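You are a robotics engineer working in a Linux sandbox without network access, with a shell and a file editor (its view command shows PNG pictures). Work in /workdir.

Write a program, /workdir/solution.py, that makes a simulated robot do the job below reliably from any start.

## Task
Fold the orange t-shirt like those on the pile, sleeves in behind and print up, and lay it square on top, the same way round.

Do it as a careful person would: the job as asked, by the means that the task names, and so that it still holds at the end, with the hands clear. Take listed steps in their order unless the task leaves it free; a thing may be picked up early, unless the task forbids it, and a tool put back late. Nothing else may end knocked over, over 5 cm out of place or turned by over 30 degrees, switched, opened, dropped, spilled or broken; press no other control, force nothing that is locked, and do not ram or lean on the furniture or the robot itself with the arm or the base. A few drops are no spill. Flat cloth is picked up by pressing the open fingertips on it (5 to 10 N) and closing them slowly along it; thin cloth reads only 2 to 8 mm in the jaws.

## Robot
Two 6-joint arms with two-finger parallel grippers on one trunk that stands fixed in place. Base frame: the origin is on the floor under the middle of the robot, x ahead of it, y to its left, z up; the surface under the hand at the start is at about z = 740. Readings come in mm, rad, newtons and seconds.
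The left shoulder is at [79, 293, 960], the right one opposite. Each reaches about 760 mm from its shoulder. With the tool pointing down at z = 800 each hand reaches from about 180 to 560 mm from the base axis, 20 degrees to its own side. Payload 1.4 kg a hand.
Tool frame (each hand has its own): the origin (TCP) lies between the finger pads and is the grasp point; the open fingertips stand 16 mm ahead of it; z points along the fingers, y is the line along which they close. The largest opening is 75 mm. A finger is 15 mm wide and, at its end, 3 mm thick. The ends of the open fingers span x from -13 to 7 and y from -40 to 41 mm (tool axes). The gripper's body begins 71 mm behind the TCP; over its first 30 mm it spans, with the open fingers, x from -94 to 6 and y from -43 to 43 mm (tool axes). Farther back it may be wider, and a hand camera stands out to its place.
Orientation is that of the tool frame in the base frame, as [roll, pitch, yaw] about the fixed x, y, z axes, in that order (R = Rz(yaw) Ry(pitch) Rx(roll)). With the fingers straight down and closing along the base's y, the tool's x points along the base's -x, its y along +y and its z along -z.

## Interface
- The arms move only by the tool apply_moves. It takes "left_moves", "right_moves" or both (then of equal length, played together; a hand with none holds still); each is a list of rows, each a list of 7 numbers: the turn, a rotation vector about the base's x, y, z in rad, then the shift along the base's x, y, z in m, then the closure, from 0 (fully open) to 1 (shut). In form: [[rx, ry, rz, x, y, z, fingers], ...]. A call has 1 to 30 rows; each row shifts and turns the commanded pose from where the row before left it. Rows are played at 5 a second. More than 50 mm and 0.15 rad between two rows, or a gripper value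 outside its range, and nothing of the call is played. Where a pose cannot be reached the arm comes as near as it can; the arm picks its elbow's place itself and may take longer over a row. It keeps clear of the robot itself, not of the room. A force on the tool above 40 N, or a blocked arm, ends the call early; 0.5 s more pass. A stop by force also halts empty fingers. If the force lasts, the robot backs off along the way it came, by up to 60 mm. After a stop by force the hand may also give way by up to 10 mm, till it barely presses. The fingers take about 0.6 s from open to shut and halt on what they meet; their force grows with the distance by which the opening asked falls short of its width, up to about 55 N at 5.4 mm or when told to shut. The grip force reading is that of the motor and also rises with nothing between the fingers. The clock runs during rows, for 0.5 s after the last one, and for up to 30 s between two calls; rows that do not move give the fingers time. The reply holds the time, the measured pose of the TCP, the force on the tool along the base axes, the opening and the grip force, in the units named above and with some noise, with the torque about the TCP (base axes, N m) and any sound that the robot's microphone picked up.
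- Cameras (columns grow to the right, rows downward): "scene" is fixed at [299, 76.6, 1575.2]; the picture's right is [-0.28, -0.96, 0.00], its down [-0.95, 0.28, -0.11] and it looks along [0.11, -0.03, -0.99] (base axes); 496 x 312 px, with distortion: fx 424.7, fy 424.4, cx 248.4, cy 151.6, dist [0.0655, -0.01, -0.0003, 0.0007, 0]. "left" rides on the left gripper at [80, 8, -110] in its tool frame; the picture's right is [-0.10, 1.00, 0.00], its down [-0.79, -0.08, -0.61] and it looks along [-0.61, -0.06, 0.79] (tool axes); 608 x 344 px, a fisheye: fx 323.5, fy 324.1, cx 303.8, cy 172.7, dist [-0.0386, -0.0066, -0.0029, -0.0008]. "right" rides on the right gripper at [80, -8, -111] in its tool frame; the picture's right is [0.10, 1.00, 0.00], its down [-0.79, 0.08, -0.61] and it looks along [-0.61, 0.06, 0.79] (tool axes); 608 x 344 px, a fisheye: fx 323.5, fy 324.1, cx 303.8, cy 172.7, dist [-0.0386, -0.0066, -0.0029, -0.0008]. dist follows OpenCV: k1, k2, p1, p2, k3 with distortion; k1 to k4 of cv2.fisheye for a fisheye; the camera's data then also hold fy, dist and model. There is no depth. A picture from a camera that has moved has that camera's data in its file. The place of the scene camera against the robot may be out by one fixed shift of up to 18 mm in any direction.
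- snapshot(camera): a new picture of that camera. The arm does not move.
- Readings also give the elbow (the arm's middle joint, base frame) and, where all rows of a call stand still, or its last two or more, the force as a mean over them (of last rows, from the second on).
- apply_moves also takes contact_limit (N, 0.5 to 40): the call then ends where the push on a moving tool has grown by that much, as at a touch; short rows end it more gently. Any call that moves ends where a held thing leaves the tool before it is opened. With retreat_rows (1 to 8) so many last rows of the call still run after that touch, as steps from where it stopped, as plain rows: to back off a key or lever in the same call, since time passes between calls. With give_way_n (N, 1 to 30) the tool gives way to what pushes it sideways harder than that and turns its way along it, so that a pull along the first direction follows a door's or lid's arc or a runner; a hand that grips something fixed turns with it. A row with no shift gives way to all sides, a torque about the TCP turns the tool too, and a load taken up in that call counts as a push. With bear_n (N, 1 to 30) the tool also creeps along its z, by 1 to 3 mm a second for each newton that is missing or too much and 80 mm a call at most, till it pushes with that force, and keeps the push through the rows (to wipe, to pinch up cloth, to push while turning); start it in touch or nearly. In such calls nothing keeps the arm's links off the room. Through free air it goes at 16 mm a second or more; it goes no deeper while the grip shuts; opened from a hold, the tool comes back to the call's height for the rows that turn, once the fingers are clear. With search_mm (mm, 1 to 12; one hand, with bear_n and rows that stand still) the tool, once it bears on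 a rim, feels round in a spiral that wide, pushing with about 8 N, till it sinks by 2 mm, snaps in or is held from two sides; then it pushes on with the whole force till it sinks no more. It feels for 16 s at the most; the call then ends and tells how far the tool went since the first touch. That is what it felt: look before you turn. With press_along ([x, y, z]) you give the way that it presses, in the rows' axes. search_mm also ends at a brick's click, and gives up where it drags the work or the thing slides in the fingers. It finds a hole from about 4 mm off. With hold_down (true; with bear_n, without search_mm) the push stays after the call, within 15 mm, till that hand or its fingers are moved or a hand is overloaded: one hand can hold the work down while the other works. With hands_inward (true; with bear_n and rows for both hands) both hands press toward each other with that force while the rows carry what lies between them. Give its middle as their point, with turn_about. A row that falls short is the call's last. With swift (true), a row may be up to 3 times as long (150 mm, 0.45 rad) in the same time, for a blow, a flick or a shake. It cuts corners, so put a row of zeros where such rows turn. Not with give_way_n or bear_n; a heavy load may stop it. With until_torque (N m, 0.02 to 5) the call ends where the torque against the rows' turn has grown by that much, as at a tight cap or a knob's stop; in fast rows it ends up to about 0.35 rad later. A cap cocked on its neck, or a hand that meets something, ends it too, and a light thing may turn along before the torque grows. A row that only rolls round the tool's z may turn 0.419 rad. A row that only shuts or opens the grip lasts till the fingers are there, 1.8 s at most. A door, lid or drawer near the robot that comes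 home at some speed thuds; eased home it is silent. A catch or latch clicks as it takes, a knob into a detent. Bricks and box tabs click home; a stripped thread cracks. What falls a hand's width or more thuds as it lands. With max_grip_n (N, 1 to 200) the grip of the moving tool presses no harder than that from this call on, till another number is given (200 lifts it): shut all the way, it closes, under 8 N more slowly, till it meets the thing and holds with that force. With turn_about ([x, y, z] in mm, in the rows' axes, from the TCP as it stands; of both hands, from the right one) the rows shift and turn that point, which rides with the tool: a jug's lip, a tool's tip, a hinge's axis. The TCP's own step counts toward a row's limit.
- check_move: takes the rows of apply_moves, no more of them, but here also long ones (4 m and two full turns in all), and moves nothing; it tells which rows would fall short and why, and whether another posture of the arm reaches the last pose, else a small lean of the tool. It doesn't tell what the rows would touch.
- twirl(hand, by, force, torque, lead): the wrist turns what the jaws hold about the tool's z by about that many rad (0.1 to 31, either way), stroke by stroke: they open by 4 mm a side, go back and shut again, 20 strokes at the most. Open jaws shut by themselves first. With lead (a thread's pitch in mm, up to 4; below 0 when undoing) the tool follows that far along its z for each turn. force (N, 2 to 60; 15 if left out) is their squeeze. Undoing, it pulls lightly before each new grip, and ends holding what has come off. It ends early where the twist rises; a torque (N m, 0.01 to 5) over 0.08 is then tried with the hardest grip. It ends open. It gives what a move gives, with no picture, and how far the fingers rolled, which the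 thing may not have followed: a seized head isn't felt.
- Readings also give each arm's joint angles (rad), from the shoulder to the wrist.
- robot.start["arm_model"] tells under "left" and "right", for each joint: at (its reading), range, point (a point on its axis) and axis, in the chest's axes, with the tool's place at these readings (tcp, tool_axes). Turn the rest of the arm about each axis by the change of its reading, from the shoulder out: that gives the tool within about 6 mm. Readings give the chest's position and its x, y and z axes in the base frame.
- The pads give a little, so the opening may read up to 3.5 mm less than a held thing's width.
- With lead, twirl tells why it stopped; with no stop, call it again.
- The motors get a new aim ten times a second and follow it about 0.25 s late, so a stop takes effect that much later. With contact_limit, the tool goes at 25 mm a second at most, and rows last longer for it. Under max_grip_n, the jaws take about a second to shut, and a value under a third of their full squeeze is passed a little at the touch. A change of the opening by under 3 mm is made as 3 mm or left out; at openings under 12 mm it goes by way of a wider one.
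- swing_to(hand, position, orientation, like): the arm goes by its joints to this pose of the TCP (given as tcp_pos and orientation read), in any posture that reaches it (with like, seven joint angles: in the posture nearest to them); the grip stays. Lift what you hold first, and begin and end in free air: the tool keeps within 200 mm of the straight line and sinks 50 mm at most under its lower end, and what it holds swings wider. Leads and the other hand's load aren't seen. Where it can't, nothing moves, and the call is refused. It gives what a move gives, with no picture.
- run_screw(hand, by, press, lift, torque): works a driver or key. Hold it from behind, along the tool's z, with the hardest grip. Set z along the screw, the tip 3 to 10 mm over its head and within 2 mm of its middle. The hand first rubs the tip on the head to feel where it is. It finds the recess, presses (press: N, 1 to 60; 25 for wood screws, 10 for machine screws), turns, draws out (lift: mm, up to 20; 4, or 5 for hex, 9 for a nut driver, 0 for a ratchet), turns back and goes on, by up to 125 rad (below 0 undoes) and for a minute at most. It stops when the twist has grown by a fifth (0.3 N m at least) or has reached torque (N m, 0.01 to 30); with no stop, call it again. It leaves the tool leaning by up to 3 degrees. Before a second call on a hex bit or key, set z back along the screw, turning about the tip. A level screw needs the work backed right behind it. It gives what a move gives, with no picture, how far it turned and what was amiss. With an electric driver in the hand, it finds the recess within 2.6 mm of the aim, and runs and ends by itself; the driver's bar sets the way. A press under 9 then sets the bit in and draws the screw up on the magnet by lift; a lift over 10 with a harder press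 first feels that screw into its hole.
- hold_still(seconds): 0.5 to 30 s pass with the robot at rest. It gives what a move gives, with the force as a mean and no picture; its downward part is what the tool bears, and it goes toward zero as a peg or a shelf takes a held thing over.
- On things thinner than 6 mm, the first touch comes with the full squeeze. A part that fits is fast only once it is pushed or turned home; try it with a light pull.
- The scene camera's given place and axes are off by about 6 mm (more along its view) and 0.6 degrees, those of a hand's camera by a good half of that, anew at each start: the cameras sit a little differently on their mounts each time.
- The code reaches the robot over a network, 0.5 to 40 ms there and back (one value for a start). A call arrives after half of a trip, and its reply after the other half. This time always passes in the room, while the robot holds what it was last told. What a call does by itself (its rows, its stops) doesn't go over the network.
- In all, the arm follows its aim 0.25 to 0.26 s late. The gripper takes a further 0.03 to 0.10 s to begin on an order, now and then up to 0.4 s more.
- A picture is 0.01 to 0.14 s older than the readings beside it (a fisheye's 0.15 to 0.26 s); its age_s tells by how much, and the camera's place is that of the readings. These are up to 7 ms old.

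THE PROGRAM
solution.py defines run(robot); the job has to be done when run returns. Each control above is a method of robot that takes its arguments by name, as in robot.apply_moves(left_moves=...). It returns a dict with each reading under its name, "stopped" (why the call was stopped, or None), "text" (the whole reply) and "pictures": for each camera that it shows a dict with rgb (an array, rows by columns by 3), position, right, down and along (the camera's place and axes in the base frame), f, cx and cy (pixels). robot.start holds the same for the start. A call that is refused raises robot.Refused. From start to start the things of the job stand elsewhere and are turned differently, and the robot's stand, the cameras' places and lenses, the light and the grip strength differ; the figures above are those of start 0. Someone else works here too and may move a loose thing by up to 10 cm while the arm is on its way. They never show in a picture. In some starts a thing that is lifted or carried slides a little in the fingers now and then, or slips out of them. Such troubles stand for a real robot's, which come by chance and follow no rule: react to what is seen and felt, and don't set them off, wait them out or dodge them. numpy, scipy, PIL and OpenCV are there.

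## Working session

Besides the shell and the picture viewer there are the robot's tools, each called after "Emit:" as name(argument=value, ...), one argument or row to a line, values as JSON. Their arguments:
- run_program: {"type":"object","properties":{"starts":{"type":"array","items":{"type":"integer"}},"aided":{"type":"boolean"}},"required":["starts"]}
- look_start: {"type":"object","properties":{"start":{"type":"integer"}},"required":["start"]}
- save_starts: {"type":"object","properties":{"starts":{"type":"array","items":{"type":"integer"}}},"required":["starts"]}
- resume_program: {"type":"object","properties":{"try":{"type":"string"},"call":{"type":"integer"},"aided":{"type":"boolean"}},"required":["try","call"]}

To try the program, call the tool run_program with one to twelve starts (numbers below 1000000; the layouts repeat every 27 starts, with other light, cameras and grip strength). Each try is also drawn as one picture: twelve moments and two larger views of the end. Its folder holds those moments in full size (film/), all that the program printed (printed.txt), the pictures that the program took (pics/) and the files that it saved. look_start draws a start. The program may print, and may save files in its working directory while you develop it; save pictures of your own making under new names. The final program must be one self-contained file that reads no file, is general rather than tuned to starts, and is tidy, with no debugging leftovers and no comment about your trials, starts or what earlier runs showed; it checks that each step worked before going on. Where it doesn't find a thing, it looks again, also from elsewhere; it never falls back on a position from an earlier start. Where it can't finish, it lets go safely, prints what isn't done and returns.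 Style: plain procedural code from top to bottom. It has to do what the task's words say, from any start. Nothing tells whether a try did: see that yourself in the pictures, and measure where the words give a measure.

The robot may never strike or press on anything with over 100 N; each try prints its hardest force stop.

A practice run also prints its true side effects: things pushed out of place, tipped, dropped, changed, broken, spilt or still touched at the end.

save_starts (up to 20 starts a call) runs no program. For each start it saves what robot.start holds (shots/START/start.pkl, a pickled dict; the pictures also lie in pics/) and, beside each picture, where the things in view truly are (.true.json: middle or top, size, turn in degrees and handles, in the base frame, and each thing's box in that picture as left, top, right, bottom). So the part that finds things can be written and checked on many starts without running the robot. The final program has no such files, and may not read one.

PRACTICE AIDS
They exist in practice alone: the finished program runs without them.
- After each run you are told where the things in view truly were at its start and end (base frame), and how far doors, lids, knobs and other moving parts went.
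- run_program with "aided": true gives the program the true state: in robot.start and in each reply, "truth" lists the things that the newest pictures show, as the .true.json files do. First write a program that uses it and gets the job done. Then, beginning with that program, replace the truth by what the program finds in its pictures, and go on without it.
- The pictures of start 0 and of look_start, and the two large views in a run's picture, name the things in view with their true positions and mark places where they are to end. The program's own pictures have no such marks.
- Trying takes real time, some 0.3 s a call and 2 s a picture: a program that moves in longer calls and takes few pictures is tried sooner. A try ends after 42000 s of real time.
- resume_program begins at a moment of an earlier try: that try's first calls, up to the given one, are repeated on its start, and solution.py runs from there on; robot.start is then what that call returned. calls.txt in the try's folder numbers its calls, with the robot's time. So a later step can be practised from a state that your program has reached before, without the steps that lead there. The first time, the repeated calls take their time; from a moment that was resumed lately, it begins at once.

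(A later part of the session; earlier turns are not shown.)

```bash
cd /workdir/dev; sed -n 1,420p main.py
```

```text
# ---------------------------------------------------------------- finding the shirt and the pile


def survey():
    """Find the open shirt and, from its outline in several views, the errors of the arms and cameras."""
    state['error'] = {name: np.zeros(len(spread)) for name, spread in SPREAD.items()}
    views = [look(hand) for hand in SIDE]
    park()
    views.append(look('scene'))
    shirt = match_outline(views, SHIRT, np.array([260., 0, 0]), FLAT, reach=400, spin=180)
    shirt = fit_outline(views[-1:], SHIRT, shirt, FLAT, ['scene'], (30, 15, 8))[0]
    log('coarse', shirt)  #DEV
    for along, across, z, yaw in (60, 210, 900, 15), (230, 180, 890, -80), (300, 280, 815, 0), (50, 190, 815, 75):
        goals = {}
        for hand, side in SIDE.items():
            tip = place(shirt, along, side * across, z)
            tip[0] = max(tip[0], 290)
            goals[hand] = (*reaching(hand, tip, tool(free_yaw(hand, tip, shirt[2] + side * yaw, 100))), 75)
        go(goals, step=44)
        rest()
        views += [look(hand) for hand in SIDE]
    state['shirt'], share = fit_outline(views, SHIRT, shirt, FLAT, list(SPREAD), (60, 30, 15, 8))
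    log('survey', state['shirt'], share, state['error'])  #DEV
    park()
    if share < .8:
        raise Trouble('the views of the shirt do not agree')


def find_pile():
    """Find the pile's top shirt; its frame has the origin in the middle of the fold edge."""
    stations = [place(state['pile'], 100, 0, PILE_TOP)] if 'pile' in state else []
    stations += [np.array([x, y * side, PILE_TOP]) for x, y in ((400, 430), (300, 380), (300, 560), (540, 450))
                 for side in (-1, 1)]
    extra, yaw = (20, state['pile'][2]) if state.get('laid') else (0, None)
    for station in stations:
        hand = HAND[np.sign(station[1])]
        pile, fits = find_print(look_at(hand, station, 0), station + UP * extra, 240, yaw), []
        while pile is not None and len(fits) < 3:
            middle = place(pile, 100, 0, PILE_TOP + extra)
            view = look_at(hand, middle, pile[2])
            pile = find_print(view, middle, yaw=yaw)
            if pile is not None:
                pile, share = fit_outline([view], FOLDED, pile, PILE + [0, extra])
                log('pile', pile, share)  #DEV
                fits.append((share, pile))
                if share > .9 or extra:
                    break
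        park([hand])
        share, pile = max(fits, key=lambda fit: fit[0], default=(0, None))
        if share > .5 - extra / 60:
            state['pile'] = pile
            return
    raise Trouble('the pile was not found')


# ---------------------------------------------------------------- folding

def sticking_out(view, shirt, side):
    """The (along, across) of the edge points on one side of the shirt that lie well beyond its fold line."""
    points = seen_edges([view], shirt, STRIP)[0] * [1, side]
    limit = np.interp(points[:, 0], [-20, 0, 220, 247, 341, 453, 473], [0, 185, 185, 225, 280, 100, 0])
    return points[(points[:, 1] > SIDE_FOLD + 35) & (points[:, 1] < limit)]


def fold_side(side):
    """Turn one side of the shirt, with its sleeve, in over the back."""
    hand, done = HAND[side], state['folded']
    scene = look('scene')
    outline = np.clip(SHIRT, [0, -WIDTH / 2 if -1 in done else -np.inf], [np.inf, WIDTH / 2 if 1 in done else np.inf])
    shirt = match_outline([scene], outline, state['shirt'], FLAT)
    shirt = state['shirt'] = fit_outline([scene], SHIRT, shirt, FLAT)[0]
    log('refit', shirt)  #DEV
    along, across = state.get(('flap', side), (324, 248))
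    inward = shirt[2] - 90 * side
    grasp = place(shirt, along, side * across), [inward + 180], tool(shirt[2], 5, inward)
    start = scoop({hand: grasp}, FLAT, 20, scene)[1][hand]
    along, across = within(shirt, start)
    end = place(shirt, along, 2 * side * SIDE_FOLD - across, start[2] + 24 + 5 * len(done))
    way = [(tip, tool(shirt[2])) for tip in arc(start + UP * 24, end, start[2] + 65)]
    try:
        lay_down({hand: way}, heading(inward), 45, shirt[2])
    except Trouble as trouble:
        print('While folding a side:', trouble)
        let_go()
    park([hand])
    scene = look('scene')
    plan_picture('step%d' % (len(done) + 1), [scene]); log(truth())  #DEV
    points = sticking_out(scene, shirt, side)
    if len(points) > 10:
        along = np.clip(points[points[:, 1].argmax(), 0], 30, 324)
        state['flap', side] = along, points[np.argsort(abs(points[:, 0] - along))[:6], 1].max()
        raise Trouble('a side of the shirt still sticks out')
    done.append(side)


def find_corner(views, guess, forward, side, levels):
    """A near corner of cloth that stretches away along the bearing forward, and its two edges' outward bearings."""
    corner, edges = guess, [forward + 180 * side, forward + 90 * side]
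    for edge, other in edges, edges[::-1]:
        corner = corner + heading(edge) * (edge_offset(views, corner - 28 * heading(other), edge, levels) or 0)
    return corner, edges


def turning(path, first, last):
    """The points of a path, each with tool axes that turn evenly from first to last."""
    spin = Rotation.from_matrix(last @ first.T).as_rotvec()
    return [(tip, cv2.Rodrigues(spin * (k + 1) / len(path))[0] @ first) for k, tip in enumerate(path)]


def fold_half():
    """Take the hem by both corners, draw the shirt within reach and lay the hem up to the collar."""
    views = look_over(state['shirt'], 220)
    plan_picture('strip', views)  #DEV
    strip = match_outline(views, box(440, WIDTH), state['shirt'], STRIP)
    strip, length, width = measure(views, strip, 440, WIDTH, STRIP)
    state['shirt'] = strip
    keep('sides', frame=strip)  #DEV
    if length < 380:
        raise Trouble('the shirt does not lie flat')
    grasps = {}
    for hand, side in SIDE.items():
        corner, edges = find_corner(views, place(strip, 0, side * width / 2), strip[2], side, STRIP)
        yaw = free_yaw(hand, corner, strip[2] + 45 * side)
        grasps[hand] = corner, edges, lean(tool(yaw, 6, yaw - 90 * side), 24, yaw + 180)
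    corners, tips = scoop(grasps, STRIP, 28, views[-1])

    forward = heading(strip[2])
    hem = within(strip, list(corners.values()))[:, 0].mean()
    (left_along, left_across), (right_along, right_across) = within(strip, [tips['left'], tips['right']])
    pull = max(0, (min(tip[0] for tip in tips.values()) - 235) / forward[0])
    drawn = max(0, pull - 14)       # the cloth stretches out before its far end follows
    reach = 2 * hem + HEM_FOLD - (left_along + right_along) / 2 - drawn
    log('hem', hem, left_along, left_across, right_along, right_across, 'pull', pull)  #DEV
    starts, ways = {}, {}
    for hand, side in SIDE.items():
        start, axes = starts[hand] = tips[hand] - pull * forward + UP * 14, pose(hand)[1]
        end = place(strip, reach, side * (left_across - right_across) / 2, tips[hand][2] + 34)
        yaw = free_yaw(hand, end, strip[2] + 80 * side)
        end += (.9 * (abs(yaw - strip[2]) - 74) + 7 * side) * forward       # skewed fingers stroke the hem farther
        end -= (.7 + .3 * side) * np.clip(strip[2] - 2, -15, 16) * forward  # as they do on a shirt that points left
        ways[hand] = turning(arc(start, end, tips[hand][2] + 130, 14), axes, tool(yaw, 22, strip[2] - 90 * side))
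    carry({hand: [start] for hand, start in starts.items()})
    state['shirt'] = np.r_[place(strip, hem - pull, 0)[:2], strip[2]]
    try:
        lay_down(ways, forward, 38)
    except Trouble:
        put_back(starts, -forward, 20)
        raise
    park()
    state['shirt'] = np.r_[place(state['shirt'], 215, 0)[:2], strip[2]]


# ---------------------------------------------------------------- laying the shirt on the pile

def find_packet():
    """Measure the folded shirt. Gives its length, its width and the views of it."""
    views = look_over(state['shirt'], LENGTH / 2)
    plan_picture('packet' if abs(wrapped(state['shirt'][2])) < 45 else 'turned' if abs(wrapped(state['shirt'][2])) > 150 else 'halfway', views, corner=place(state['shirt'], 115, 0)[:2] - 200, shape=(400, 400), z=752); log(truth())  #DEV
    packet = match_outline(views, box(LENGTH, WIDTH), state['shirt'], PACKET)
    packet, length, width = measure(views, packet, LENGTH, WIDTH, PACKET)
    keep('half' if abs(wrapped(packet[2])) < 45 else 'turned' if abs(wrapped(packet[2])) > 150 else 'halfway', frame=packet, pile=state['pile'], home=state.get('home'), length=length, width=width)  #DEV
    if abs(length - LENGTH) > 2 * TOLERANCE or abs(width - WIDTH) > 2 * TOLERANCE:
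        raise Trouble('the folded shirt is not the right size')
    state['shirt'] = packet
    return length, width, views


def turn_round():
    """Turn the packet till its fold edge is the far one, and slide it away from the pile's side of the table."""
    side = -int(np.sign(state['pile'][1]))
    for _ in range(6):
        length = find_packet()[0]
        packet = state['shirt']
        middle = place(packet, length / 2, 0, PACKET[1])
        spot, spin = np.array([606., 238. * side, PACKET[1]]), wrapped(180 + 9 * side - packet[2])
        log('TURN', (spot - middle).round(), round(spin))  #DEV
        if np.linalg.norm(spot - middle) < 28 and abs(spin) < 12:
            return
        if abs(spin) > 105:     # more than one roll of the wrist: the first half ends near the arm, where it turns freely
            spot[:2], spin = (470, 170 * side), spin / 2
        slide(HAND[side], middle, spot, 1.1 * spin)
        state['shirt'] = np.r_[(spot - length / 2 * heading(packet[2] + spin))[:2], packet[2] + spin]
    raise Trouble('the folded shirt could not be turned round')


def push_pile(goal, tolerance):
    """Push the pile sideways along a gentle curve till its middle and yaw are those of the goal."""
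    hand = HAND[np.sign(state['home'][1])]
    for _ in range(4):
        pile = state['pile']
        (along, across), yaw = within(goal, place(pile, LENGTH / 2, 0)), wrapped(pile[2] - goal[2])
        log('PILE error', round(along), round(across), round(yaw, 1))  #DEV
        if abs(across) < tolerance:
            return
        arc_end = along + across * np.tan(np.radians(yaw) / 2)
        leeway = SWERVE * across ** 2
        start, end = np.array([along, across]), np.array([arc_end - np.clip(arc_end, -leeway, leeway), 0])
        third = np.sign(across) * np.linalg.norm(end - start) / 3
        curve = BPoly(np.array([[start], [start - third * heading(yaw + 90)[:2]], [end + [0, third]], [end]]), [0, 1])
        frames = []
        for share in np.linspace(0, 1, 3 + int(abs(third) / 8)):
            yaw = goal[2] + wrapped(bearing(third * curve(share, 1)) + 90)
            frames.append(np.r_[(place(goal, *curve(share)) - LENGTH / 2 * heading(yaw))[:2], yaw])
        try:
            state['pile'] = shove(hand, np.array(frames), np.sign(across))
        except Trouble as trouble:
            print('While pushing the pile:', trouble)
            log('TROUBLE', trouble)  #DEV
            let_go()
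        find_pile()
    raise Trouble('the pile does not slide as it should')


def fetch_pile():
    """Push the pile in till it lies beside the packet, at the place that both hands reach best by a gentle curve."""
    if 'home' not in state:
        find_pile()
        state['home'] = np.r_[place(state['pile'], LENGTH / 2, 0)[:2], state['pile'][2]]
    home, side, goals = state['home'], np.sign(state['home'][1]), []
    clear = max(-5, 25 + side * place(state['shirt'], LENGTH + 125, -side * (WIDTH / 2 + 63))[1])    # room for a gripper
    for yaw in -side * np.arange(-31, 36, 2):
        y = side * (LENGTH / 2 * abs(heading(yaw)[1]) + WIDTH / 2 * heading(yaw)[0] + clear)
        travel = max(abs(y - home[1]), 50)
        for swerve in np.linspace(-1, 1, 5):
            x = home[0] - (y - home[1]) * np.tan(np.radians(yaw + home[2]) / 2) + swerve * SWERVE * travel ** 2
            sharpness = np.radians(abs(yaw - home[2])) / travel + 4 * SWERVE * abs(swerve)
            stretch = max(0, .2 * (x - 410) + .75 * side * yaw)     # how far the farther hand would have to lean
            goals.append((max(2 * (374 - x), x - 405, 0) + 2e4 * sharpness + 3 * stretch + .3 * side * yaw, x, y, yaw))
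    log('fetch', clear, home, np.array(min(goals)))  #DEV
    push_pile(np.array(min(goals)[1:]), 25)


def laying_ways(frame, pinches, level, lead):
    """The hands' ways that lift the packet till it hangs, carry it over a frame and lay it out there, fold edge first.

    The pinches tell where each hand holds it, as (along from the fold edge, across)."""
    ways, back = {}, -60 * heading(bearing(pose('left')[0] - pose('right')[0]) - 90)
    for hand, (along, across) in pinches.items():
        tip, axes = pose(hand)
        inward = frame[2] - 90 * SIDE[hand]
        upright, hanging = tool(inward, 26, inward), place(frame, lead, across, level + along + 44)
        lifted = np.r_[(tip + back)[:2], hanging[2]]
        ways[hand] = turning(np.linspace(tip, lifted, 13)[1:], axes, upright)
        ways[hand] += [(point, upright) for point in np.linspace(lifted, hanging, 13)[1:]]
        ways[hand] += [(place(frame, at, across, level + height), upright) for at, height in
                       ((lead, along + 16), (along / 2 - 12, along / 2 + 25), (along - 35, 34),
                        (along - 24, 28), (along - 12, 28), (along, 28))]
    return ways


def print_offset(view, height, otherwise):
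    """How far the flower at some height over the pile is seen from where it belongs, as (along, turn)."""
    pile = state['pile']
    top = find_print(view, place(pile, FLOWER, 0, PILE_TOP + height), 60, pile[2])
    return otherwise if top is None else np.array([within(pile, place(top, FLOWER, 0))[0] - FLOWER, top[2] - pile[2]])


def lay_on_pile():
    """Lift the packet by both corners of its open end till it hangs, and lay it out on the pile with the print up.

    It is first laid out on the bare table and not let go, where its edges show how it sits in the fingers."""
    length, width, views = find_packet()
    packet, pile = state['shirt'], state['pile']
    state['print'] = print_offset(views[-1], 0, np.zeros(2))
    log('PRINT', state['print'])  #DEV
    away = wrapped(packet[2] + 180)
    grasps = {}
    for hand, side in SIDE.items():
        corner, edges = find_corner(views, place(packet, length - 12, -side * width / 2), away, side, PACKET)
        grasps[hand] = corner, edges, lying(hand, corner, away)
    corners, tips = clasp(grasps, away, views[-1])

    starts = {hand: (tips[hand] + UP * 14, pose(hand)[1]) for hand in SIDE}
    trial = np.r_[(sum(tips.values()) / 2 - 250 * heading(away))[:2], away]
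    pinches = {hand: (172 - .7 * ((tips[hand] - corners[hand]) @ heading(away) - 60), within(trial, tips[hand])[1])
               for hand in SIDE}
    log('pinch', trial, {h: np.round(p) for h, p in pinches.items()})  #DEV
    try:
        ways = laying_ways(trial, pinches, TABLE, -42)
        for hand, way in ways.items():
            way.append((way[-1][0] + 25 * heading(away), way[-1][1]))
        carry({hand: way[:4] for hand, way in ways.items()})
        check_layers()
        for part in slice(4, 12), slice(12, 24), slice(24, -3), slice(-3, None):
            carry({hand: way[part] for hand, way in ways.items()})
        rest()
        scene = look('scene')
        plan_picture('trial', [scene], corner=place(trial, 130, 0)[:2] - 200, shape=(400, 400), z=752); log('TRIAL', truth()); shot(*SIDE)  #DEV
        seen, _, _ = measure([scene], np.r_[place(trial, 50, 0)[:2], away], length, width, PACKET)
        for hand in SIDE:
            (tip, axes), nominal = pose(hand), np.array(pinches[hand])
            wrap = 14 + 20 * axes[:, 2] @ heading(away)       # cloth taken up by the bend round the fingertips
            pinches[hand] = nominal + np.clip(within(seen, tip) + [wrap, 0] - nominal, -30, 30)
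            log('wrap', round(wrap))  #DEV
            log('pinch', hand, nominal.round(), pose(hand)[0].round(), within(seen, pose(hand)[0]).round())  #DEV
        keep('trial', frame=seen, pile=pile, home=state['home'], pinches=pinches)  #DEV
        # Aimed short, since smoothing draws the shirt on, and against the way that the hanging cloth drifts.
        aim = np.r_[place(pile, state['print'][0] - 8, 14 * heading(pile[2])[1])[:2], pile[2] - 1]
        ways = laying_ways(aim, pinches, PILE_TOP, 3)
        for part in slice(12), slice(12, 24):
            carry({hand: way[part] for hand, way in ways.items()})
    except Trouble:
        put_back(starts, -heading(away), CLASP_DEPTH + 30)
        raise
    rest()
    shot('left', 'right', 'scene'); log(truth()); log('TOP', truth('folded orange t-shirt'))  #DEV
    keep('hang', frame=packet, pile=pile, home=state['home'], ways=ways)  #DEV
    state['laid'] = True
    try:
        lay_down({hand: way[24:] for hand, way in ways.items()}, heading(pile[2]) + .42 * UP, 45)
    except Trouble as trouble:
        print('While laying the shirt down:', trouble)
        log('TROUBLE', trouble)  #DEV
        let_go()


def smooth_out():
    """Stroke the shirt on the pile toward its collar with both hands, till its print lies over that of the one below.

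    This also flattens the ridge left by the fingers. The hand on a side that is ahead strokes less far, or only holds."""
    pile, height, before, skew = state['pile'], 19, np.inf, 0

    def hands_at(along, across, height, stroke=0):
        goals = {}
        for hand, side in SIDE.items():
            share, inward = stroke * np.clip((side * skew + 8.5) / 5.5, 0, 1), pile[2] - 90 * side
            tip = place(pile, along + 35 * share, side * (across + 11 * share), PILE_TOP + height)
            goals[hand] = (*reaching(hand, tip, tool(inward, 26, inward)), 20)
        return goals

    for count in range(6):
        go(hands_at(150, 80, 120), step=44)
        if not count: rest(); shot('scene'); log(truth())  #DEV
        for level, step in (75, 20), (32, 12), (height, 8):
            go(hands_at(143, 52, level), step=step)
        go(hands_at(143, 52, height, 1), step=8)
        go(hands_at(143, 52, 85, .65), step=20)
        park()
        along, skew = print_offset(look('scene'), 27, state['print'] + [7 * count - 13, 0]) - state['print']
        log('STROKE', count, height, np.array([along, skew]), state['print']); log(truth())  #DEV
        if along > (-1 if abs(skew) < 5 else 8):
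            break
        if along - before < 6:
            height -= 2.5
        before = along
    final(pile, 'laid')  #DEV


def return_pile():
    """Push the pile back to where it stood."""
    push_pile(state['home'], 25)
    final(state['pile'])  #DEV


def check_pile():
    """Make sure that the shirt on top shows its print in the middle and keeps to the pile's edges."""
    pile = state['pile']
    middle = place(pile, 100, 0, PILE_TOP + 20)
    view = look_at(HAND[np.sign(pile[1])], middle, pile[2])
    park()
    top = find_print(view, middle, yaw=pile[2])
    log('CHECK print', None if top is None else within(pile, top))  #DEV
    if top is None:
        raise Trouble('its print does not show')
    if abs(within(pile, top)).max() > TOLERANCE:
        raise Trouble('it does not lie square on the pile')


def attempt(name, step):
    """Try a step up to three times; tell whether it worked."""
    for _ in range(3):
        try:
            log('STEP', name)  #DEV
            step()
            return True
        except (Trouble, state['robot'].Refused) as trouble:
            print(f'Trouble in {name}: {trouble}')
            log('TROUBLE', trouble)  #DEV
            let_go()
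    return False


def run(robot):
    state.update(robot=robot, reading=robot.start, folded=[], tints={camera: [] for camera in SPREAD},
                 opening={hand: robot.start[hand + '_opening'] for hand in SIDE})
    variants(robot)  #DEV
    steps = [('finding the shirt', survey), ('finding the pile', find_pile),
             ('folding in the right side', lambda: fold_side(-1)), ('folding in the left side', lambda: fold_side(1)),
             ('folding the shirt in half', fold_half), ('turning the shirt round', turn_round),
             ('drawing the pile near', fetch_pile), ('laying the shirt on the pile', lay_on_pile),
             ('smoothing the shirt', smooth_out), ('putting the pile back', return_pile),
             ('leaving the shirt square on the pile', check_pile)]
    for number, (name, step) in enumerate(steps):
        if not attempt(name, step):
            undone = [name for name, _ in steps[number:]]
            if step is not return_pile and 'putting the pile back' in undone:
                if 'home' not in state or attempt('putting the pile back', return_pile):
                    undone.remove('putting the pile back')
            print('Not done:', ', '.join(undone))
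            return
    print('The shirt lies folded on the pile.')
```

```bash
cd /workdir/dev; cat devhead.py devtail.py rhead.py; echo ------; diff old51/grasp.py grasp.py; echo -----; cat t_shove.py offl.py; ls ../runs | tail -40
```

```text
import time, pickle, os, sys
import numpy as np
np.set_printoptions(precision=1, suppress=True, linewidth=200)
CENTRES={0:(529,-1),1:(456,-15),2:(508,68),3:(475,-42),4:(440,63),5:(528,-52),6:(473,43),7:(524,19),8:(449,44),9:(486,3),10:(513,11),11:(453,130),12:(496,42),13:(438,-129)}
def log(*a):
    with open('log.txt','a') as f: print(*a,file=f)
def trace(at,part):
    r=state['reading']; state['n']+=1
    nm=[sys._getframe(k).f_code.co_name for k in (2,3,4)]; nm=[x for x in nm if x not in ('go','carry')][0]
    out=f" c{state['n']} {nm} t={r['clock']:.0f}/{time.time()-state['t0']:.0f}"
    for h in part:
        p,R=pose(h); q,Q,w=at[h]
        out+=f" |{h[0]} {np.round(p).astype(int)} e={np.round(p-q).astype(int)} re={np.degrees(Rotation.from_matrix(R@Q.T).magnitude()):.0f} tilt={np.degrees(np.arccos(min(1,-R[2,2]))):.0f} op={r[h+'_opening']}"
    log(out)
    for l in r['text'].split('\n'):
        if 'joints allow' not in l and 'so far' not in l and (':' not in l[:45] or 'reach' in l or 'stop' in l or 'sound' in l): log('   !!',l.replace('out of reach, approached as far as the arm can','OOR')[:200])
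def truth(name='orange t-shirt'):
    t=[x for x in (state.get('truth') or []) if x['name']==name]
    return max(t,key=lambda x:x['centre'][2]) if t else None
def layout(robot):
    T=[x for x in robot.start['truth'] if x['name']=='orange t-shirt'][0]
    return min(CENTRES,key=lambda k:np.hypot(*(np.array(CENTRES[k])-T['centre'][:2])))
def plan_picture(name,views,corner=(130,-380),shape=(640,760),cell=1.,z=743):
    ims=[top_view(v,corner,shape,cell,z)[::-1,::-1] for v in views]
    cv2.imwrite(name+'.png',np.hstack(ims)[...,::-1])
def keep(name,**kw):
    pickle.dump(dict(error=state['error'],opening=state['opening'],n=state['n'],**kw),open(name+'.pkl','wb'))
    log('KEEP',name,'call',state['n'])


def variants(robot):
    state.update(n=0, t0=time.time(), shots=[]); log('LAYOUT', layout(robot) if robot.start.get('truth') else -1, 0)
def watch(pile):
    p=np.array([420,330,930.]); b=bearing(place(pile,130,0)-p)
    go({'left':(p,tool(b+15,33,b),75)},step=44)
def final(pile,name='final'):
    v=look_at('right',place(pile,105,0,800),pile[2]); T=truth(); P=truth('folded orange t-shirt'); log(T)
    c=place(pile,115,0)[:2]; t=top_view(v,c-200,(400,400),1,800); t=cv2.warpAffine(t,cv2.getRotationMatrix2D((200,200),-pile[2],1),(400,400))
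    cv2.rectangle(t,(200-95,200-115),(200+94,200+114),(0,255,0),1); cv2.imwrite(name+'.png',t[30:370,40:360][::-1,::-1,::-1])
    seen=pile
    if P:
        tp=np.r_[place(np.r_[P['centre'][:2],P['yaw']+90],-114.5,0)[:2],P['yaw']+90]; log('PILE now in seen frame',within(pile,tp[:2]).round(),round(tp[2]-pile[2],1),P['centre'][2]); pile=tp
    if T: log('RESULT corners',within(pile,np.array(T['corners'])).round().astype(int).tolist(),'own',within(pile,np.array(T['own_corners'])).round().astype(int).tolist(),'neck',within(pile,np.array(T['neck'])).round(),'top',T['top_z'])
    look_at('right',place(seen,105,0,800),seen[2]-80,330)


def resume(robot, pkl):
    d = pickle.load(open(pkl, 'rb'))
    state.update(robot=robot, reading=robot.start, error=d['error'], opening={h: 75 for h in SIDE}, tints={c: [] for c in SPREAD}, n=d['n'], t0=time.time(), shirt=d['frame'], pile=d['pile'], shots=[])
    return d
def observe(target, p, hand='left', tilt=33):
    p = np.array(p, float); b = bearing(target - p)
    go({hand: (p, tool(b, tilt, b), 75)}, step=44)
def shot(*cams):
    for c in cams:
        v = look(c); state.setdefault('shots', []).append(cv2.resize(v['rgb'][:, 80:524], (310, 240), interpolation=cv2.INTER_AREA) if c == 'left' else cv2.resize(v['rgb'][:, 80:524], (310, 240), interpolation=cv2.INTER_AREA) if c == 'right' else cv2.resize(v['rgb'][10:250, 130:440], (310, 240)))
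    S = state['shots'] + [np.zeros((240, 310, 3), np.uint8)] * (-len(state['shots']) % 6)
    cv2.imwrite('seq.png', np.vstack([np.hstack(S[k:k + 6]) for k in range(0, len(S), 6)])[..., ::-1])
------
227c227
<     for face, tilt in (180, 6), (0, 40):
---
>     for face, tilt, clearance in (180, 6, 5), (0, 40, 9):
235,236c235,236
<         ways.append(way)
<     way = max(ways, key=len)
---
>         ways.append((way, clearance))
>     way, clearance = max(ways, key=lambda option: len(option[0]))
243c243,246
<     goal = level = pose(hand)[0][2] + 5
---
>     goal = level = pose(hand)[0][2] + clearance
>     for _ in range(7):      # the soft arm goes on pressing for a while before the fingertips come clear
>         if pose(hand)[0][2] < level - 3:
>             go({hand: (pose(hand)[0] + 3.5 * UP, None, None)})
-----
import re,sys,glob
import numpy as np
for run in sys.argv[1:]:
    for D in sorted(glob.glob(f'/workdir/runs/{run}_start*')):
        L=open(D+'/log.txt').read().split('\n'); i=0
        while i<len(L):
            if L[i].startswith('PILE error'):
                j=i+1; seq=[]; td=None; tilt=None; stop=''
                while j<len(L) and not L[j].startswith(('PILE error','STEP')):
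                    m=re.match(r' c\d+ (shove|touch_down) .*?\|[rl] \[(.*?)\] e=\[(.*?)\] re=(\d+) tilt=(\d+)',L[j])
                    if m:
                        p=np.array(m[2].split(),float); e=np.array(m[3].split(),float)
                        if m[1]=='touch_down': td=p[2]; tilt=m[5]
                        elif td is not None: seq.append('%+d(%d)'%(p[2]-td,np.hypot(*e[:2])))
                    if 'TROUBLE' in L[j]: stop='STOP'
                    j+=1
                if td: print(D[-12:],L[i][11:].ljust(16),'tilt',tilt,'td',td,' '.join(seq[:-2] if not stop else seq),stop)
                i=j
            else: i+=1
import glob,json,numpy as np,cv2,sys,pickle
for f in ('devhead.py','core.py','grasp.py'): exec(open('/workdir/dev/'+f).read())
def log(*a): print(*a)
def load(run,st,call):
    D=(glob.glob(f'/workdir/runs/{run}_start{st}')+glob.glob(f'/workdir/runs/{run}_start{st}_*'))[0]
    calls=[int(l.split()[0]) for l in open(D+'/calls.txt') if 'snapshot' in l]; pics=[p for p in sorted(glob.glob(D+'/pics/*.png')) if '/000_' not in p]
    calls=calls[len(calls)-len(pics):]; f=pics[calls.index(call) if call>0 else call]
    v=json.load(open(f[:-4]+'.json')); v['rgb']=cv2.imread(f)[...,::-1].copy(); v['camera']=cam=f[:-4].split('_')[-1]; state['tints']={cam:[]}; v['rgb']=balanced(cam,v['rgb']); v['axes']=np.array([v['right'],v['down'],v['along']]).T; v['position']=np.array(v['position'])
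    px,o=cloth_edges(v['rgb']); v['edge'],v['next']=rays(v,px),rays(v,px+o[:,::-1]*[-1,1])
    if cam in SIDE:
        s=SIDE[cam]; M=np.array([[-.1*s,1,0],[-.79,-.08*s,-.61],[-.61,-.06*s,.79]]).T; U,_,V=np.linalg.svd(v['axes']@M.T); R=U@V
        v['posture']=joints(cam,v['position']-R@[80,8*s,-110]+R@TIP,R)
    return v
def kept(run,st,name='half'):
    D=(glob.glob(f'/workdir/runs/{run}_start{st}')+glob.glob(f'/workdir/runs/{run}_start{st}_*'))[0]
    d=pickle.load(open(f'{D}/{name}.pkl','rb')); state['error']=d['error']; return d
049_start442
049_start443
049_start444
049_start607
050_start461
050_start462
050_start463
050_start464
050_start465
050_start467
050_start468
050_start471
050_start490
050_start492
050_start494
050_start634
051_start513
051_start514
051_start515
051_start516
051_start517
051_start518
051_start519
051_start520
051_start521
051_start522
051_start524
051_start525
052_start14
052_start15
052_start16
052_start17
052_start18
052_start19
052_start20
052_start21
052_start22
052_start23
052_start24
052_start25
```

```bash
cd /workdir; for s in 14 16 19 20 22 23 24; do echo "== $s"; grep -E "^(pile|PILE|fetch|TROUBLE|STEP|STROKE|CHECK|PRINT)" runs/052_start$s/log.txt | cut -c1-200; done
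```

```text
== 14
STEP finding the shirt
STEP finding the pile
pile [ 414.2 -448.3   31.1] 0.8955223880597015
pile [ 412.9 -449.3   31.2] 0.8428571428571429
pile [ 414.1 -448.5   31.1] 0.918918918918919
STEP folding in the right side
STEP folding in the left side
STEP folding the shirt in half
STEP turning the shirt round
STEP drawing the pile near
pile [ 414.8 -449.7   30.7] 0.9111111111111111
fetch 8.989091442261895 [ 513.2 -391.2   30.7] [  -4.4  373.1 -147.2   29. ]
PILE error 4 -281 1.7
pile [ 285.4 -217.    42.9] 0.367816091954023
pile [ 284.7 -216.3   40.3] 0.40476190476190477
pile [ 284.8 -217.9   41.6] 0.3888888888888889
TROUBLE the pile was not found
STEP drawing the pile near
fetch 8.989091442261895 [ 513.2 -391.2   30.7] [  -4.4  373.1 -147.2   29. ]
PILE error 0 0 0.0
STEP laying the shirt on the pile
PRINT [8.7 0.1]
STEP smoothing the shirt
STROKE 0 19 [ 6.6 -2.4] [8.7 0.1]
STEP putting the pile back
PILE error 4 281 -1.7
pile [ 413.5 -423.2   28.4] 0.5302013422818792
PILE error 12 19 -2.3
STEP leaving the shirt square on the pile
CHECK print [ 6.4 -5.3]
== 16
STEP finding the shirt
STEP finding the pile
pile [ 329.1 -620.4   24.3] 0.9818181818181818
STEP folding in the right side
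STEP folding in the left side
STEP folding the shirt in half
STEP turning the shirt round
STEP drawing the pile near
pile [ 326.5 -619.8   23.8] 0.8814814814814815
pile [ 326.5 -619.7   23.7] 0.8979591836734694
pile [ 326.6 -619.    23.5] 0.9375
fetch -1.9884726799905366 [ 431.7 -573.4   23.5] [  29.5  372.8 -109.3   -9. ]
PILE error 131 -449 32.5
pile [ 268.7 -467.9    7.6] 0.6434782608695652
pile [ 267.9 -465.4    8.5] 0.5923076923076923
pile [ 268.7 -473.6   10.5] 0.44715447154471544
PILE error 63 -338 16.6
pile [253.1 -80.1  -8.1] 0.673469387755102
pile [252.1 -79.4  -8.3] 0.6391752577319587
pile [253.8 -77.   -8.3] 0.627906976744186
PILE error -8 12 0.9
STEP laying the shirt on the pile
PRINT [28.3  0.7]
TROUBLE the fingers missed the bottom layer
STEP laying the shirt on the pile
PRINT [27.1  1.3]
STEP smoothing the shirt
STROKE 0 19 [-13.   0.] [27.1  1.3]
STROKE 1 16.5 [-6.  0.] [27.1  1.3]
STROKE 2 16.5 [1. 0.] [27.1  1.3]
STEP putting the pile back
PILE error 130 464 -31.6
pile [ 275.7 -186.1   -2.4] 0.4318181818181818
PILE error 114 367 -25.9
pile [ 309.1 -547.6   21.8] 0.58
PILE error 12 69 -1.6
pile [ 340.6 -603.2   22.8] 0.55
PILE error 19 8 -0.7
STEP leaving the shirt square on the pile
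CHECK print [-24.4  10.9]
== 19
STEP finding the shirt
STEP finding the pile
pile [ 342.5 -342.7   -8.5] 0.9545454545454546
STEP folding in the right side
STEP folding in the left side
STEP folding the shirt in half
STEP turning the shirt round
STEP drawing the pile near
pile [ 341.1 -340.8   -9. ] 0.9256198347107438
fetch -5 [ 454.1 -358.7   -9. ] [  58.1  407.  -136.6   33. ]
PILE error -81 -212 -42.0
pile [ 320.  -210.9   36.9] 0.9090909090909091
PILE error 1 -7 3.9
STEP laying the shirt on the pile
PRINT [0. 0.]
STEP smoothing the shirt
STROKE 0 19 [-13.   0.] [0. 0.]
STROKE 1 16.5 [-6.  0.] [0. 0.]
STROKE 2 16.5 [1. 0.] [0. 0.]
STEP putting the pile back
PILE error -76 207 45.9
pile [ 343.1 -389.7    7.3] 0.5857142857142857
PILE error 5 -16 16.4
STEP leaving the shirt square on the pile
CHECK print [ 18.6 -10.3]
== 20
STEP finding the shirt
STEP finding the pile
pile [ 322.1 -420.2  -23.1] 0.8854961832061069
pile [ 321.5 -419.   -23.3] 0.8666666666666667
pile [ 321.8 -419.7  -23.2] 0.855072463768116
STEP folding in the right side
STEP folding in the left side
STEP folding the shirt in half
STEP turning the shirt round
STEP drawing the pile near
pile [ 321.5 -419.   -23.3] 0.8656716417910447
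pile [ 320.8 -418.8  -23.3] 0.8787878787878788
pile [ 321.9 -419.5  -23.3] 0.8540145985401459
fetch 13.580118704934051 [ 425.9 -464.1  -23.3] [  51.8  405.  -153.6   31. ]
PILE error -142 -277 -54.3
pile [ 310.5 -219.1   32.7] 0.8790322580645161
pile [ 311.1 -219.2   32.9] 0.8731343283582089
pile [ 310.4 -218.6   32.9] 0.8805970149253731
PILE error 0 -3 1.9
STEP laying the shirt on the pile
PRINT [ 5.  -0.5]
STEP smoothing the shirt
STROKE 0 19 [3.9 0.3] [ 5.  -0.5]
STEP putting the pile back
PILE error -140 275 56.2
pile [ 326.1 -478.    -1.5] 0.5329341317365269
PILE error 20 -10 21.8
STEP leaving the shirt square on the pile
CHECK print [ -6.7 -13.3]
== 22
STEP finding the shirt
STEP finding the pile
pile [ 206.  -319.6   44.5] 0.52
pile [ 230.1 -343.9   62.2] 0.4
TROUBLE row 29 steps farther than a row can; nothing moved
STEP finding the pile
pile [ 207.7 -320.7   45.9] 0.5294117647058824
pile [ 250.8 -359.9   73. ] 0.4375
pile [ 206.5 -326.3   47.7] 0.55
STEP folding in the right side
STEP folding in the left side
STEP folding the shirt in half
STEP turning the shirt round
STEP drawing the pile near
pile [ 205.8 -321.7   45.9] 0.5217391304347826
pile [ 206.4 -323.5   46.5] 0.5606060606060606
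pile [ 205.8 -322.8   46. ] 0.5428571428571428
fetch -5 [ 285.2 -240.4   46.5] [ 382.4  197.1 -138.1   35. ]
PILE error 14 -134 11.5
TROUBLE the pile was not found
STEP drawing the pile near
fetch -5 [ 285.2 -240.4   46.5] [ 382.4  197.1 -138.1   35. ]
PILE error 0 0 0.0
STEP laying the shirt on the pile
PRINT [0. 0.]
STEP smoothing the shirt
STROKE 0 19 [-13.   0.] [0. 0.]
STROKE 1 16.5 [-6.  0.] [0. 0.]
STROKE 2 16.5 [1. 0.] [0. 0.]
STEP putting the pile back
PILE error 14 134 -11.5
TROUBLE the pile was not found
STEP putting the pile back
PILE error 0 0 0.0
STEP leaving the shirt square on the pile
CHECK print None
TROUBLE its print does not show
STEP leaving the shirt square on the pile
CHECK print None
TROUBLE its print does not show
STEP leaving the shirt square on the pile
CHECK print None
TROUBLE its print does not show
== 23
STEP finding the shirt
STEP finding the pile
TROUBLE the pile was not found
STEP finding the pile
TROUBLE the pile was not found
STEP finding the pile
TROUBLE the pile was not found
== 24
STEP finding the shirt
STEP finding the pile
pile [ 380.1 -504.9  -16.1] 0.8604651162790697
pile [ 380.6 -505.8  -15.7] 0.8848920863309353
pile [ 380.3 -505.9  -15.8] 0.9057971014492754
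STEP folding in the right side
STEP folding in the left side
STEP folding the shirt in half
STEP turning the shirt round
STEP drawing the pile near
pile [ 382.3 -505.1  -15.4] 0.9285714285714286
fetch -2.5008798970010844 [ 492.6 -535.6  -15.4] [  50.1  405.  -135.7   29. ]
PILE error -117 -392 -44.4
pile [ 313.6 -184.5   28.2] 0.7647058823529411
pile [ 313.4 -184.1   28.1] 0.7592592592592593
pile [ 312.6 -183.6   28.4] 0.7706422018348624
PILE error 10 2 -0.6
STEP laying the shirt on the pile
PRINT [ 5.  -0.2]
STEP smoothing the shirt
STROKE 0 19 [-3.2  7.1] [ 5.  -0.2]
STROKE 1 16.5 [-0.3  8.3] [ 5.  -0.2]
STROKE 2 14.0 [0.9 8.4] [ 5.  -0.2]
STROKE 3 11.5 [3.2 9.2] [ 5.  -0.2]
STROKE 4 9.0 [7.8 8.3] [ 5.  -0.2]
STROKE 5 6.5 [13.8  9.8] [ 5.  -0.2]
STEP putting the pile back
PILE error -184 371 43.8
pile [ 394.  -503.3  -11.3] 0.5324675324675324
PILE error 10 13 4.1
STEP leaving the shirt square on the pile
CHECK print [ 11.7 -16.4]
```

```bash
cd /workdir/dev; python3 t_shove.py 051 052
```

```text
051_start513 -40 -323 -14.2   tilt 6 td 741.0 -1(28) +0(10) +0(5) +0(4) +0(6) +2(1) +3(3) 
051_start513 -58 318 18.7     tilt 6 td 739.0 +1(24) +1(16) +1(8) +1(11) +2(5) +8(1) +5(2) 
051_start514 -4 -292 -1.6     tilt 6 td 739.0 +1(30) -1(8) +0(10) +0(9) +0(5) +0(5) 
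051_start514 -20 292 4.7      tilt 6 td 740.0 +1(24) -1(6) -1(11) +1(5) +4(2) +4(2) 
051_start515 -101 -273 -40.8  tilt 7 td 741.0 -2(9) -4(1) -4(2) -3(5) -3(2) +0(2) 
051_start515 -107 262 45.2    tilt 6 td 739.0 -1(9) +0(5) +2(2) +3(1) +5(2) +5(2) 
051_start516 -101 -320 -35.2  tilt 6 td 741.0 +0(27) +0(10) -1(6) -1(8) +0(2) +1(2) +2(2) 
051_start516 -114 307 39.1    tilt 6 td 741.0 -1(23) -1(17) +0(1) -1(4) +7(4) +4(3) +4(3) 
051_start517 -32 -206 -17.7   tilt 6 td 742.0 +1(4) +1(6) +3(3) +3(1) +4(0) 
051_start517 -32 203 20.9     tilt 4 td 748.0 +0(18) -1(7) -2(8) +1(7) +3(6) 
051_start518 87 -456 21.7     tilt 18 td 745.0 -1(26) -7(22) -2(2) +3(2) +6(2) +5(2) +6(2) +6(1) 
051_start518 73 463 -19.4     tilt 5 td 737.0 +0(28) +0(10) -1(10) +0(16) +0(7) +2(8) +6(3) 
051_start518 1 68 -7.1        tilt 40 td 742.0 +0(4) +1(4) +2(11) +3(5) 
051_start519 96 -330 42.1     tilt 9 td 746.0 -3(13) -4(8) -4(18) +0(6) +3(1) +4(1) +5(1) 
051_start519 141 325 -39.6    tilt 6 td 737.0 +1(27) +3(14) +3(9) +4(9) +5(6) +5(6) 
051_start519 1 66 -15.8       tilt 41 td 746.0 +0(24) STOP
051_start519 -2 67 -15.2      tilt 40 td 747.0 -1(18) STOP
051_start519 1 67 -15.4       tilt 40 td 746.0 +1(27) STOP
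051_start519 -3 68 -15.1      tilt 40 td 746.0 +1(5) +1(42) STOP
051_start519 -4 66 -14.8      tilt 40 td 746.0 +1(6) +1(33) STOP
051_start519 -6 58 -19.0      tilt 40 td 746.0 +1(25) STOP
051_start519 -5 59 -20.3      tilt 40 td 746.0 +0(14) STOP
051_start519 -6 57 -20.1      tilt 40 td 746.0 +0(9) +2(7) +2(20) STOP
051_start520 -64 -282 -25.6   tilt 6 td 735.0 +1(22) +1(7) +1(14) +1(2) +3(5) +6(2) 
051_start520 -76 274 28.6     tilt 6 td 736.0 +1(23) +0(16) +0(5) +0(7) +1(3) +1(3) 
051_start521 37 -330 31.7     tilt 6 td 736.0 +2(29) +3(15) +0(21) STOP
051_start521 -2 -224 10.8     tilt 6 td 736.0 +0(25) +2(13) +1(17) +1(36) +10(34) +3(9) 
051_start521 -16 34 5.3       tilt 5 td 741.0 -1(19) -2(4) -1(8) -2(10) 
051_start521 126 304 -35.3    tilt 5 td 738.0 +1(29) -1(3) +0(13) +0(16) +5(3) +4(2) +4(2) 
051_start522 48 -332 16.5     tilt 5 td 742.0 +1(29) -1(5) -1(6) -1(7) +0(8) +2(6) +2(5) 
051_start522 34 342 -14.6     tilt 6 td 742.0 +1(27) +1(5) +0(5) +1(10) +2(7) +1(8) +4(4) 
051_start524 -94 -206 -49.0   tilt 6 td 743.0 -1(21) +0(16) +2(4) +5(2) +3(1) +4(1) 
051_start524 -94 198 52.2     tilt 7 td 744.0 +0(6) -2(5) +1(4) +5(4) +4(2) +4(2) 
051_start525 -87 -232 -41.2   tilt 6 td 744.0 +0(18) -1(13) -2(5) -2(3) -1(4) -1(5) 
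051_start525 -93 220 45.3     tilt 6 td 744.0 +0(10) -1(4) +1(3) +4(2) +4(2) +5(3) 
/052_start14 4 -281 1.7       tilt 19 td 749.0 +1(0) +1(1) +1(0) +1(0) +1(0) +1(1) +2(4) +0(1) +12(7) +9(12) +10(7) +10(5) +9(4) +8(26) +97(14) STOP
/052_start14 4 281 -1.7       tilt 6 td 740.0 +0(0) +0(0) +0(1) +1(2) +1(2) +3(1) +7(3) +6(5) +3(2) +5(4) +9(5) +5(1) 
/052_start15 27 -291 27.2     tilt 6 td 735.0 +1(0) +1(0) +1(0) +2(0) +3(3) +5(3) +5(5) +6(1) +5(2) +8(1) +5(1) 
/052_start15 111 272 -24.7    tilt 6 td 737.0 +0(0) +0(0) +1(0) +1(0) +2(1) +2(2) +2(4) +6(7) +6(1) +5(1) +3(1) +4(1) 
/052_start16 131 -449 32.5    tilt 22 td 752.0 +1(0) +1(0) +1(0) +1(0) +1(0) +2(0) +2(4) +1(7) +13(6) +11(13) +10(10) +12(7) +14(3) +15(1) +15(1) 
/052_start16 63 -338 16.6     tilt 6 td 741.0 +0(0) +0(0) +1(0) +1(0) +1(1) +2(2) +3(4) +6(3) +5(1) +6(0) +5(2) +5(1) +5(1) 
/052_start16 130 464 -31.6    tilt 5 td 761.0 +0(0) +0(0) +1(1) +3(0) +2(5) -3(2) +1(1) +5(2) +6(0) +4(3) +4(1) 
/052_start16 114 367 -25.9    tilt 7 td 742.0 +0(0) +0(1) +0(1) +1(0) +1(1) +1(2) +4(2) +8(4) +6(2) +5(3) +4(2) +5(2) +5(2) 
/052_start16 12 69 -1.6       tilt 40 td 746.0 +1(0) +1(0) +2(4) +7(0) +12(4) +16(8) +19(12) +18(12) 
/052_start17 12 -340 4.0      tilt 6 td 735.0 +1(0) +1(0) +1(0) +1(0) +1(1) +1(2) +3(2) +7(2) +6(5) +6(1) +7(2) +4(1) +6(5) +7(1) 
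/052_start17 17 344 -1.9      tilt 4 td 740.0 +0(0) +0(0) +0(0) +0(1) +1(2) +1(2) +2(2) +7(4) +6(6) +4(1) +5(2) +6(2) +3(1) +4(1) 
/052_start18 35 -409 33.2     tilt 3 td 746.0 +0(0) +1(0) +1(0) +1(0) +1(2) +4(1) +1(2) +5(3) +6(0) +5(1) +5(1) +5(3) +7(3) +6(2) 
/052_start18 192 366 -30.8    tilt 6 td 744.0 +0(0) +1(0) +1(1) +1(0) +2(1) +1(7) +2(1) +5(1) +4(1) +5(1) +5(2) +5(2) 
/052_start18 45 39 -12.0      tilt 40 td 748.0 +0(0) +1(1) +2(6) +6(1) +11(3) +11(4) +11(4) +11(4) 
/052_start19 -81 -212 -42.0   tilt 6 td 739.0 +1(0) +1(0) +1(0) +1(0) +2(1) +2(2) +4(3) +8(3) +10(5) +7(3) +5(2) +5(2) 
/052_start19 -76 207 45.9     tilt 6 td 743.0 +0(0) +0(0) +1(0) +1(1) +1(1) +2(2) +3(3) +9(3) +15(7) +15(13) +14(14) +13(16) +12(15) 
/052_start20 -142 -277 -54.3  tilt 6 td 736.0 +1(0) +1(0) +1(1) +2(0) +2(0) +2(2) +3(2) +8(2) +6(2) +9(6) +1(1) +3(1) +3(1) 
/052_start20 -140 275 56.2    tilt 6 td 736.0 +0(0) +0(0) +1(0) +1(0) +1(1) +2(2) +4(2) +8(2) +16(10) +16(15) +15(16) +16(20) +14(18) 
/052_start21 73 -343 34.0     tilt 4 td 741.0 +1(1) +1(0) +1(1) +2(0) +2(2) +5(0) +2(4) +3(5) +6(2) +7(1) +6(0) +6(4) +8(2) 
/052_start21 131 328 -31.3    tilt 6 td 743.0 +1(0) +1(0) +1(1) +2(1) +2(2) +2(4) +4(5) +4(2) +6(1) +3(3) +7(2) +6(2) 
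/052_start21 12 27 -3.5       tilt 40 td 748.0 +1(0) +1(0) +2(2) +5(3) +9(0) +11(2) +8(2) +9(1) +9(0) 
/052_start22 14 -134 11.5     tilt 5 td 773.0 +0(0) +0(0) +1(0) +1(0) +2(0) +2(0) +6(3) +7(1) +4(2) +5(1) +4(1) +0(22) +78(11) STOP
/052_start22 14 134 -11.5     tilt 23 td 941.0 +1(1) +3(1) +8(240) +8(185) +4(7) +5(3) +5(1) -76(16) -76(3) STOP
/052_start24 -117 -392 -44.4  tilt 14 td 746.0 +1(0) +1(0) +1(0) +2(0) +2(1) +2(2) +2(1) +1(4) +5(5) +15(8) +12(2) +11(2) +11(2) +11(2) +11(1) 
/052_start24 -184 371 43.8    tilt 6 td 740.0 +1(0) +1(0) +2(0) +2(0) +2(1) +2(1) +5(6) +7(2) +6(1) +13(5) +5(1) +6(2) +5(1) +6(1) 
/052_start25 25 -491 20.0     tilt 13 td 747.0 +0(0) +0(0) +0(0) +0(0) +1(0) +2(1) +3(3) +3(4) +7(4) +5(2) +5(1) +4(2) +9(3) +9(3) 
/052_start25 163 461 -21.0    tilt 4 td 743.0 +0(0) +1(0) +1(1) +1(0) +1(2) +2(1) +2(1) +6(3) +5(6) +6(1) +5(0) +9(4) +4(4) +4(3) +4(3) 
/052_start25 4 64 -11.9       tilt 40 td 742.0 +0(0) +0(1) +2(3) +6(1) +9(1) +11(1) +11(2) +12(2) +12(2) 
```

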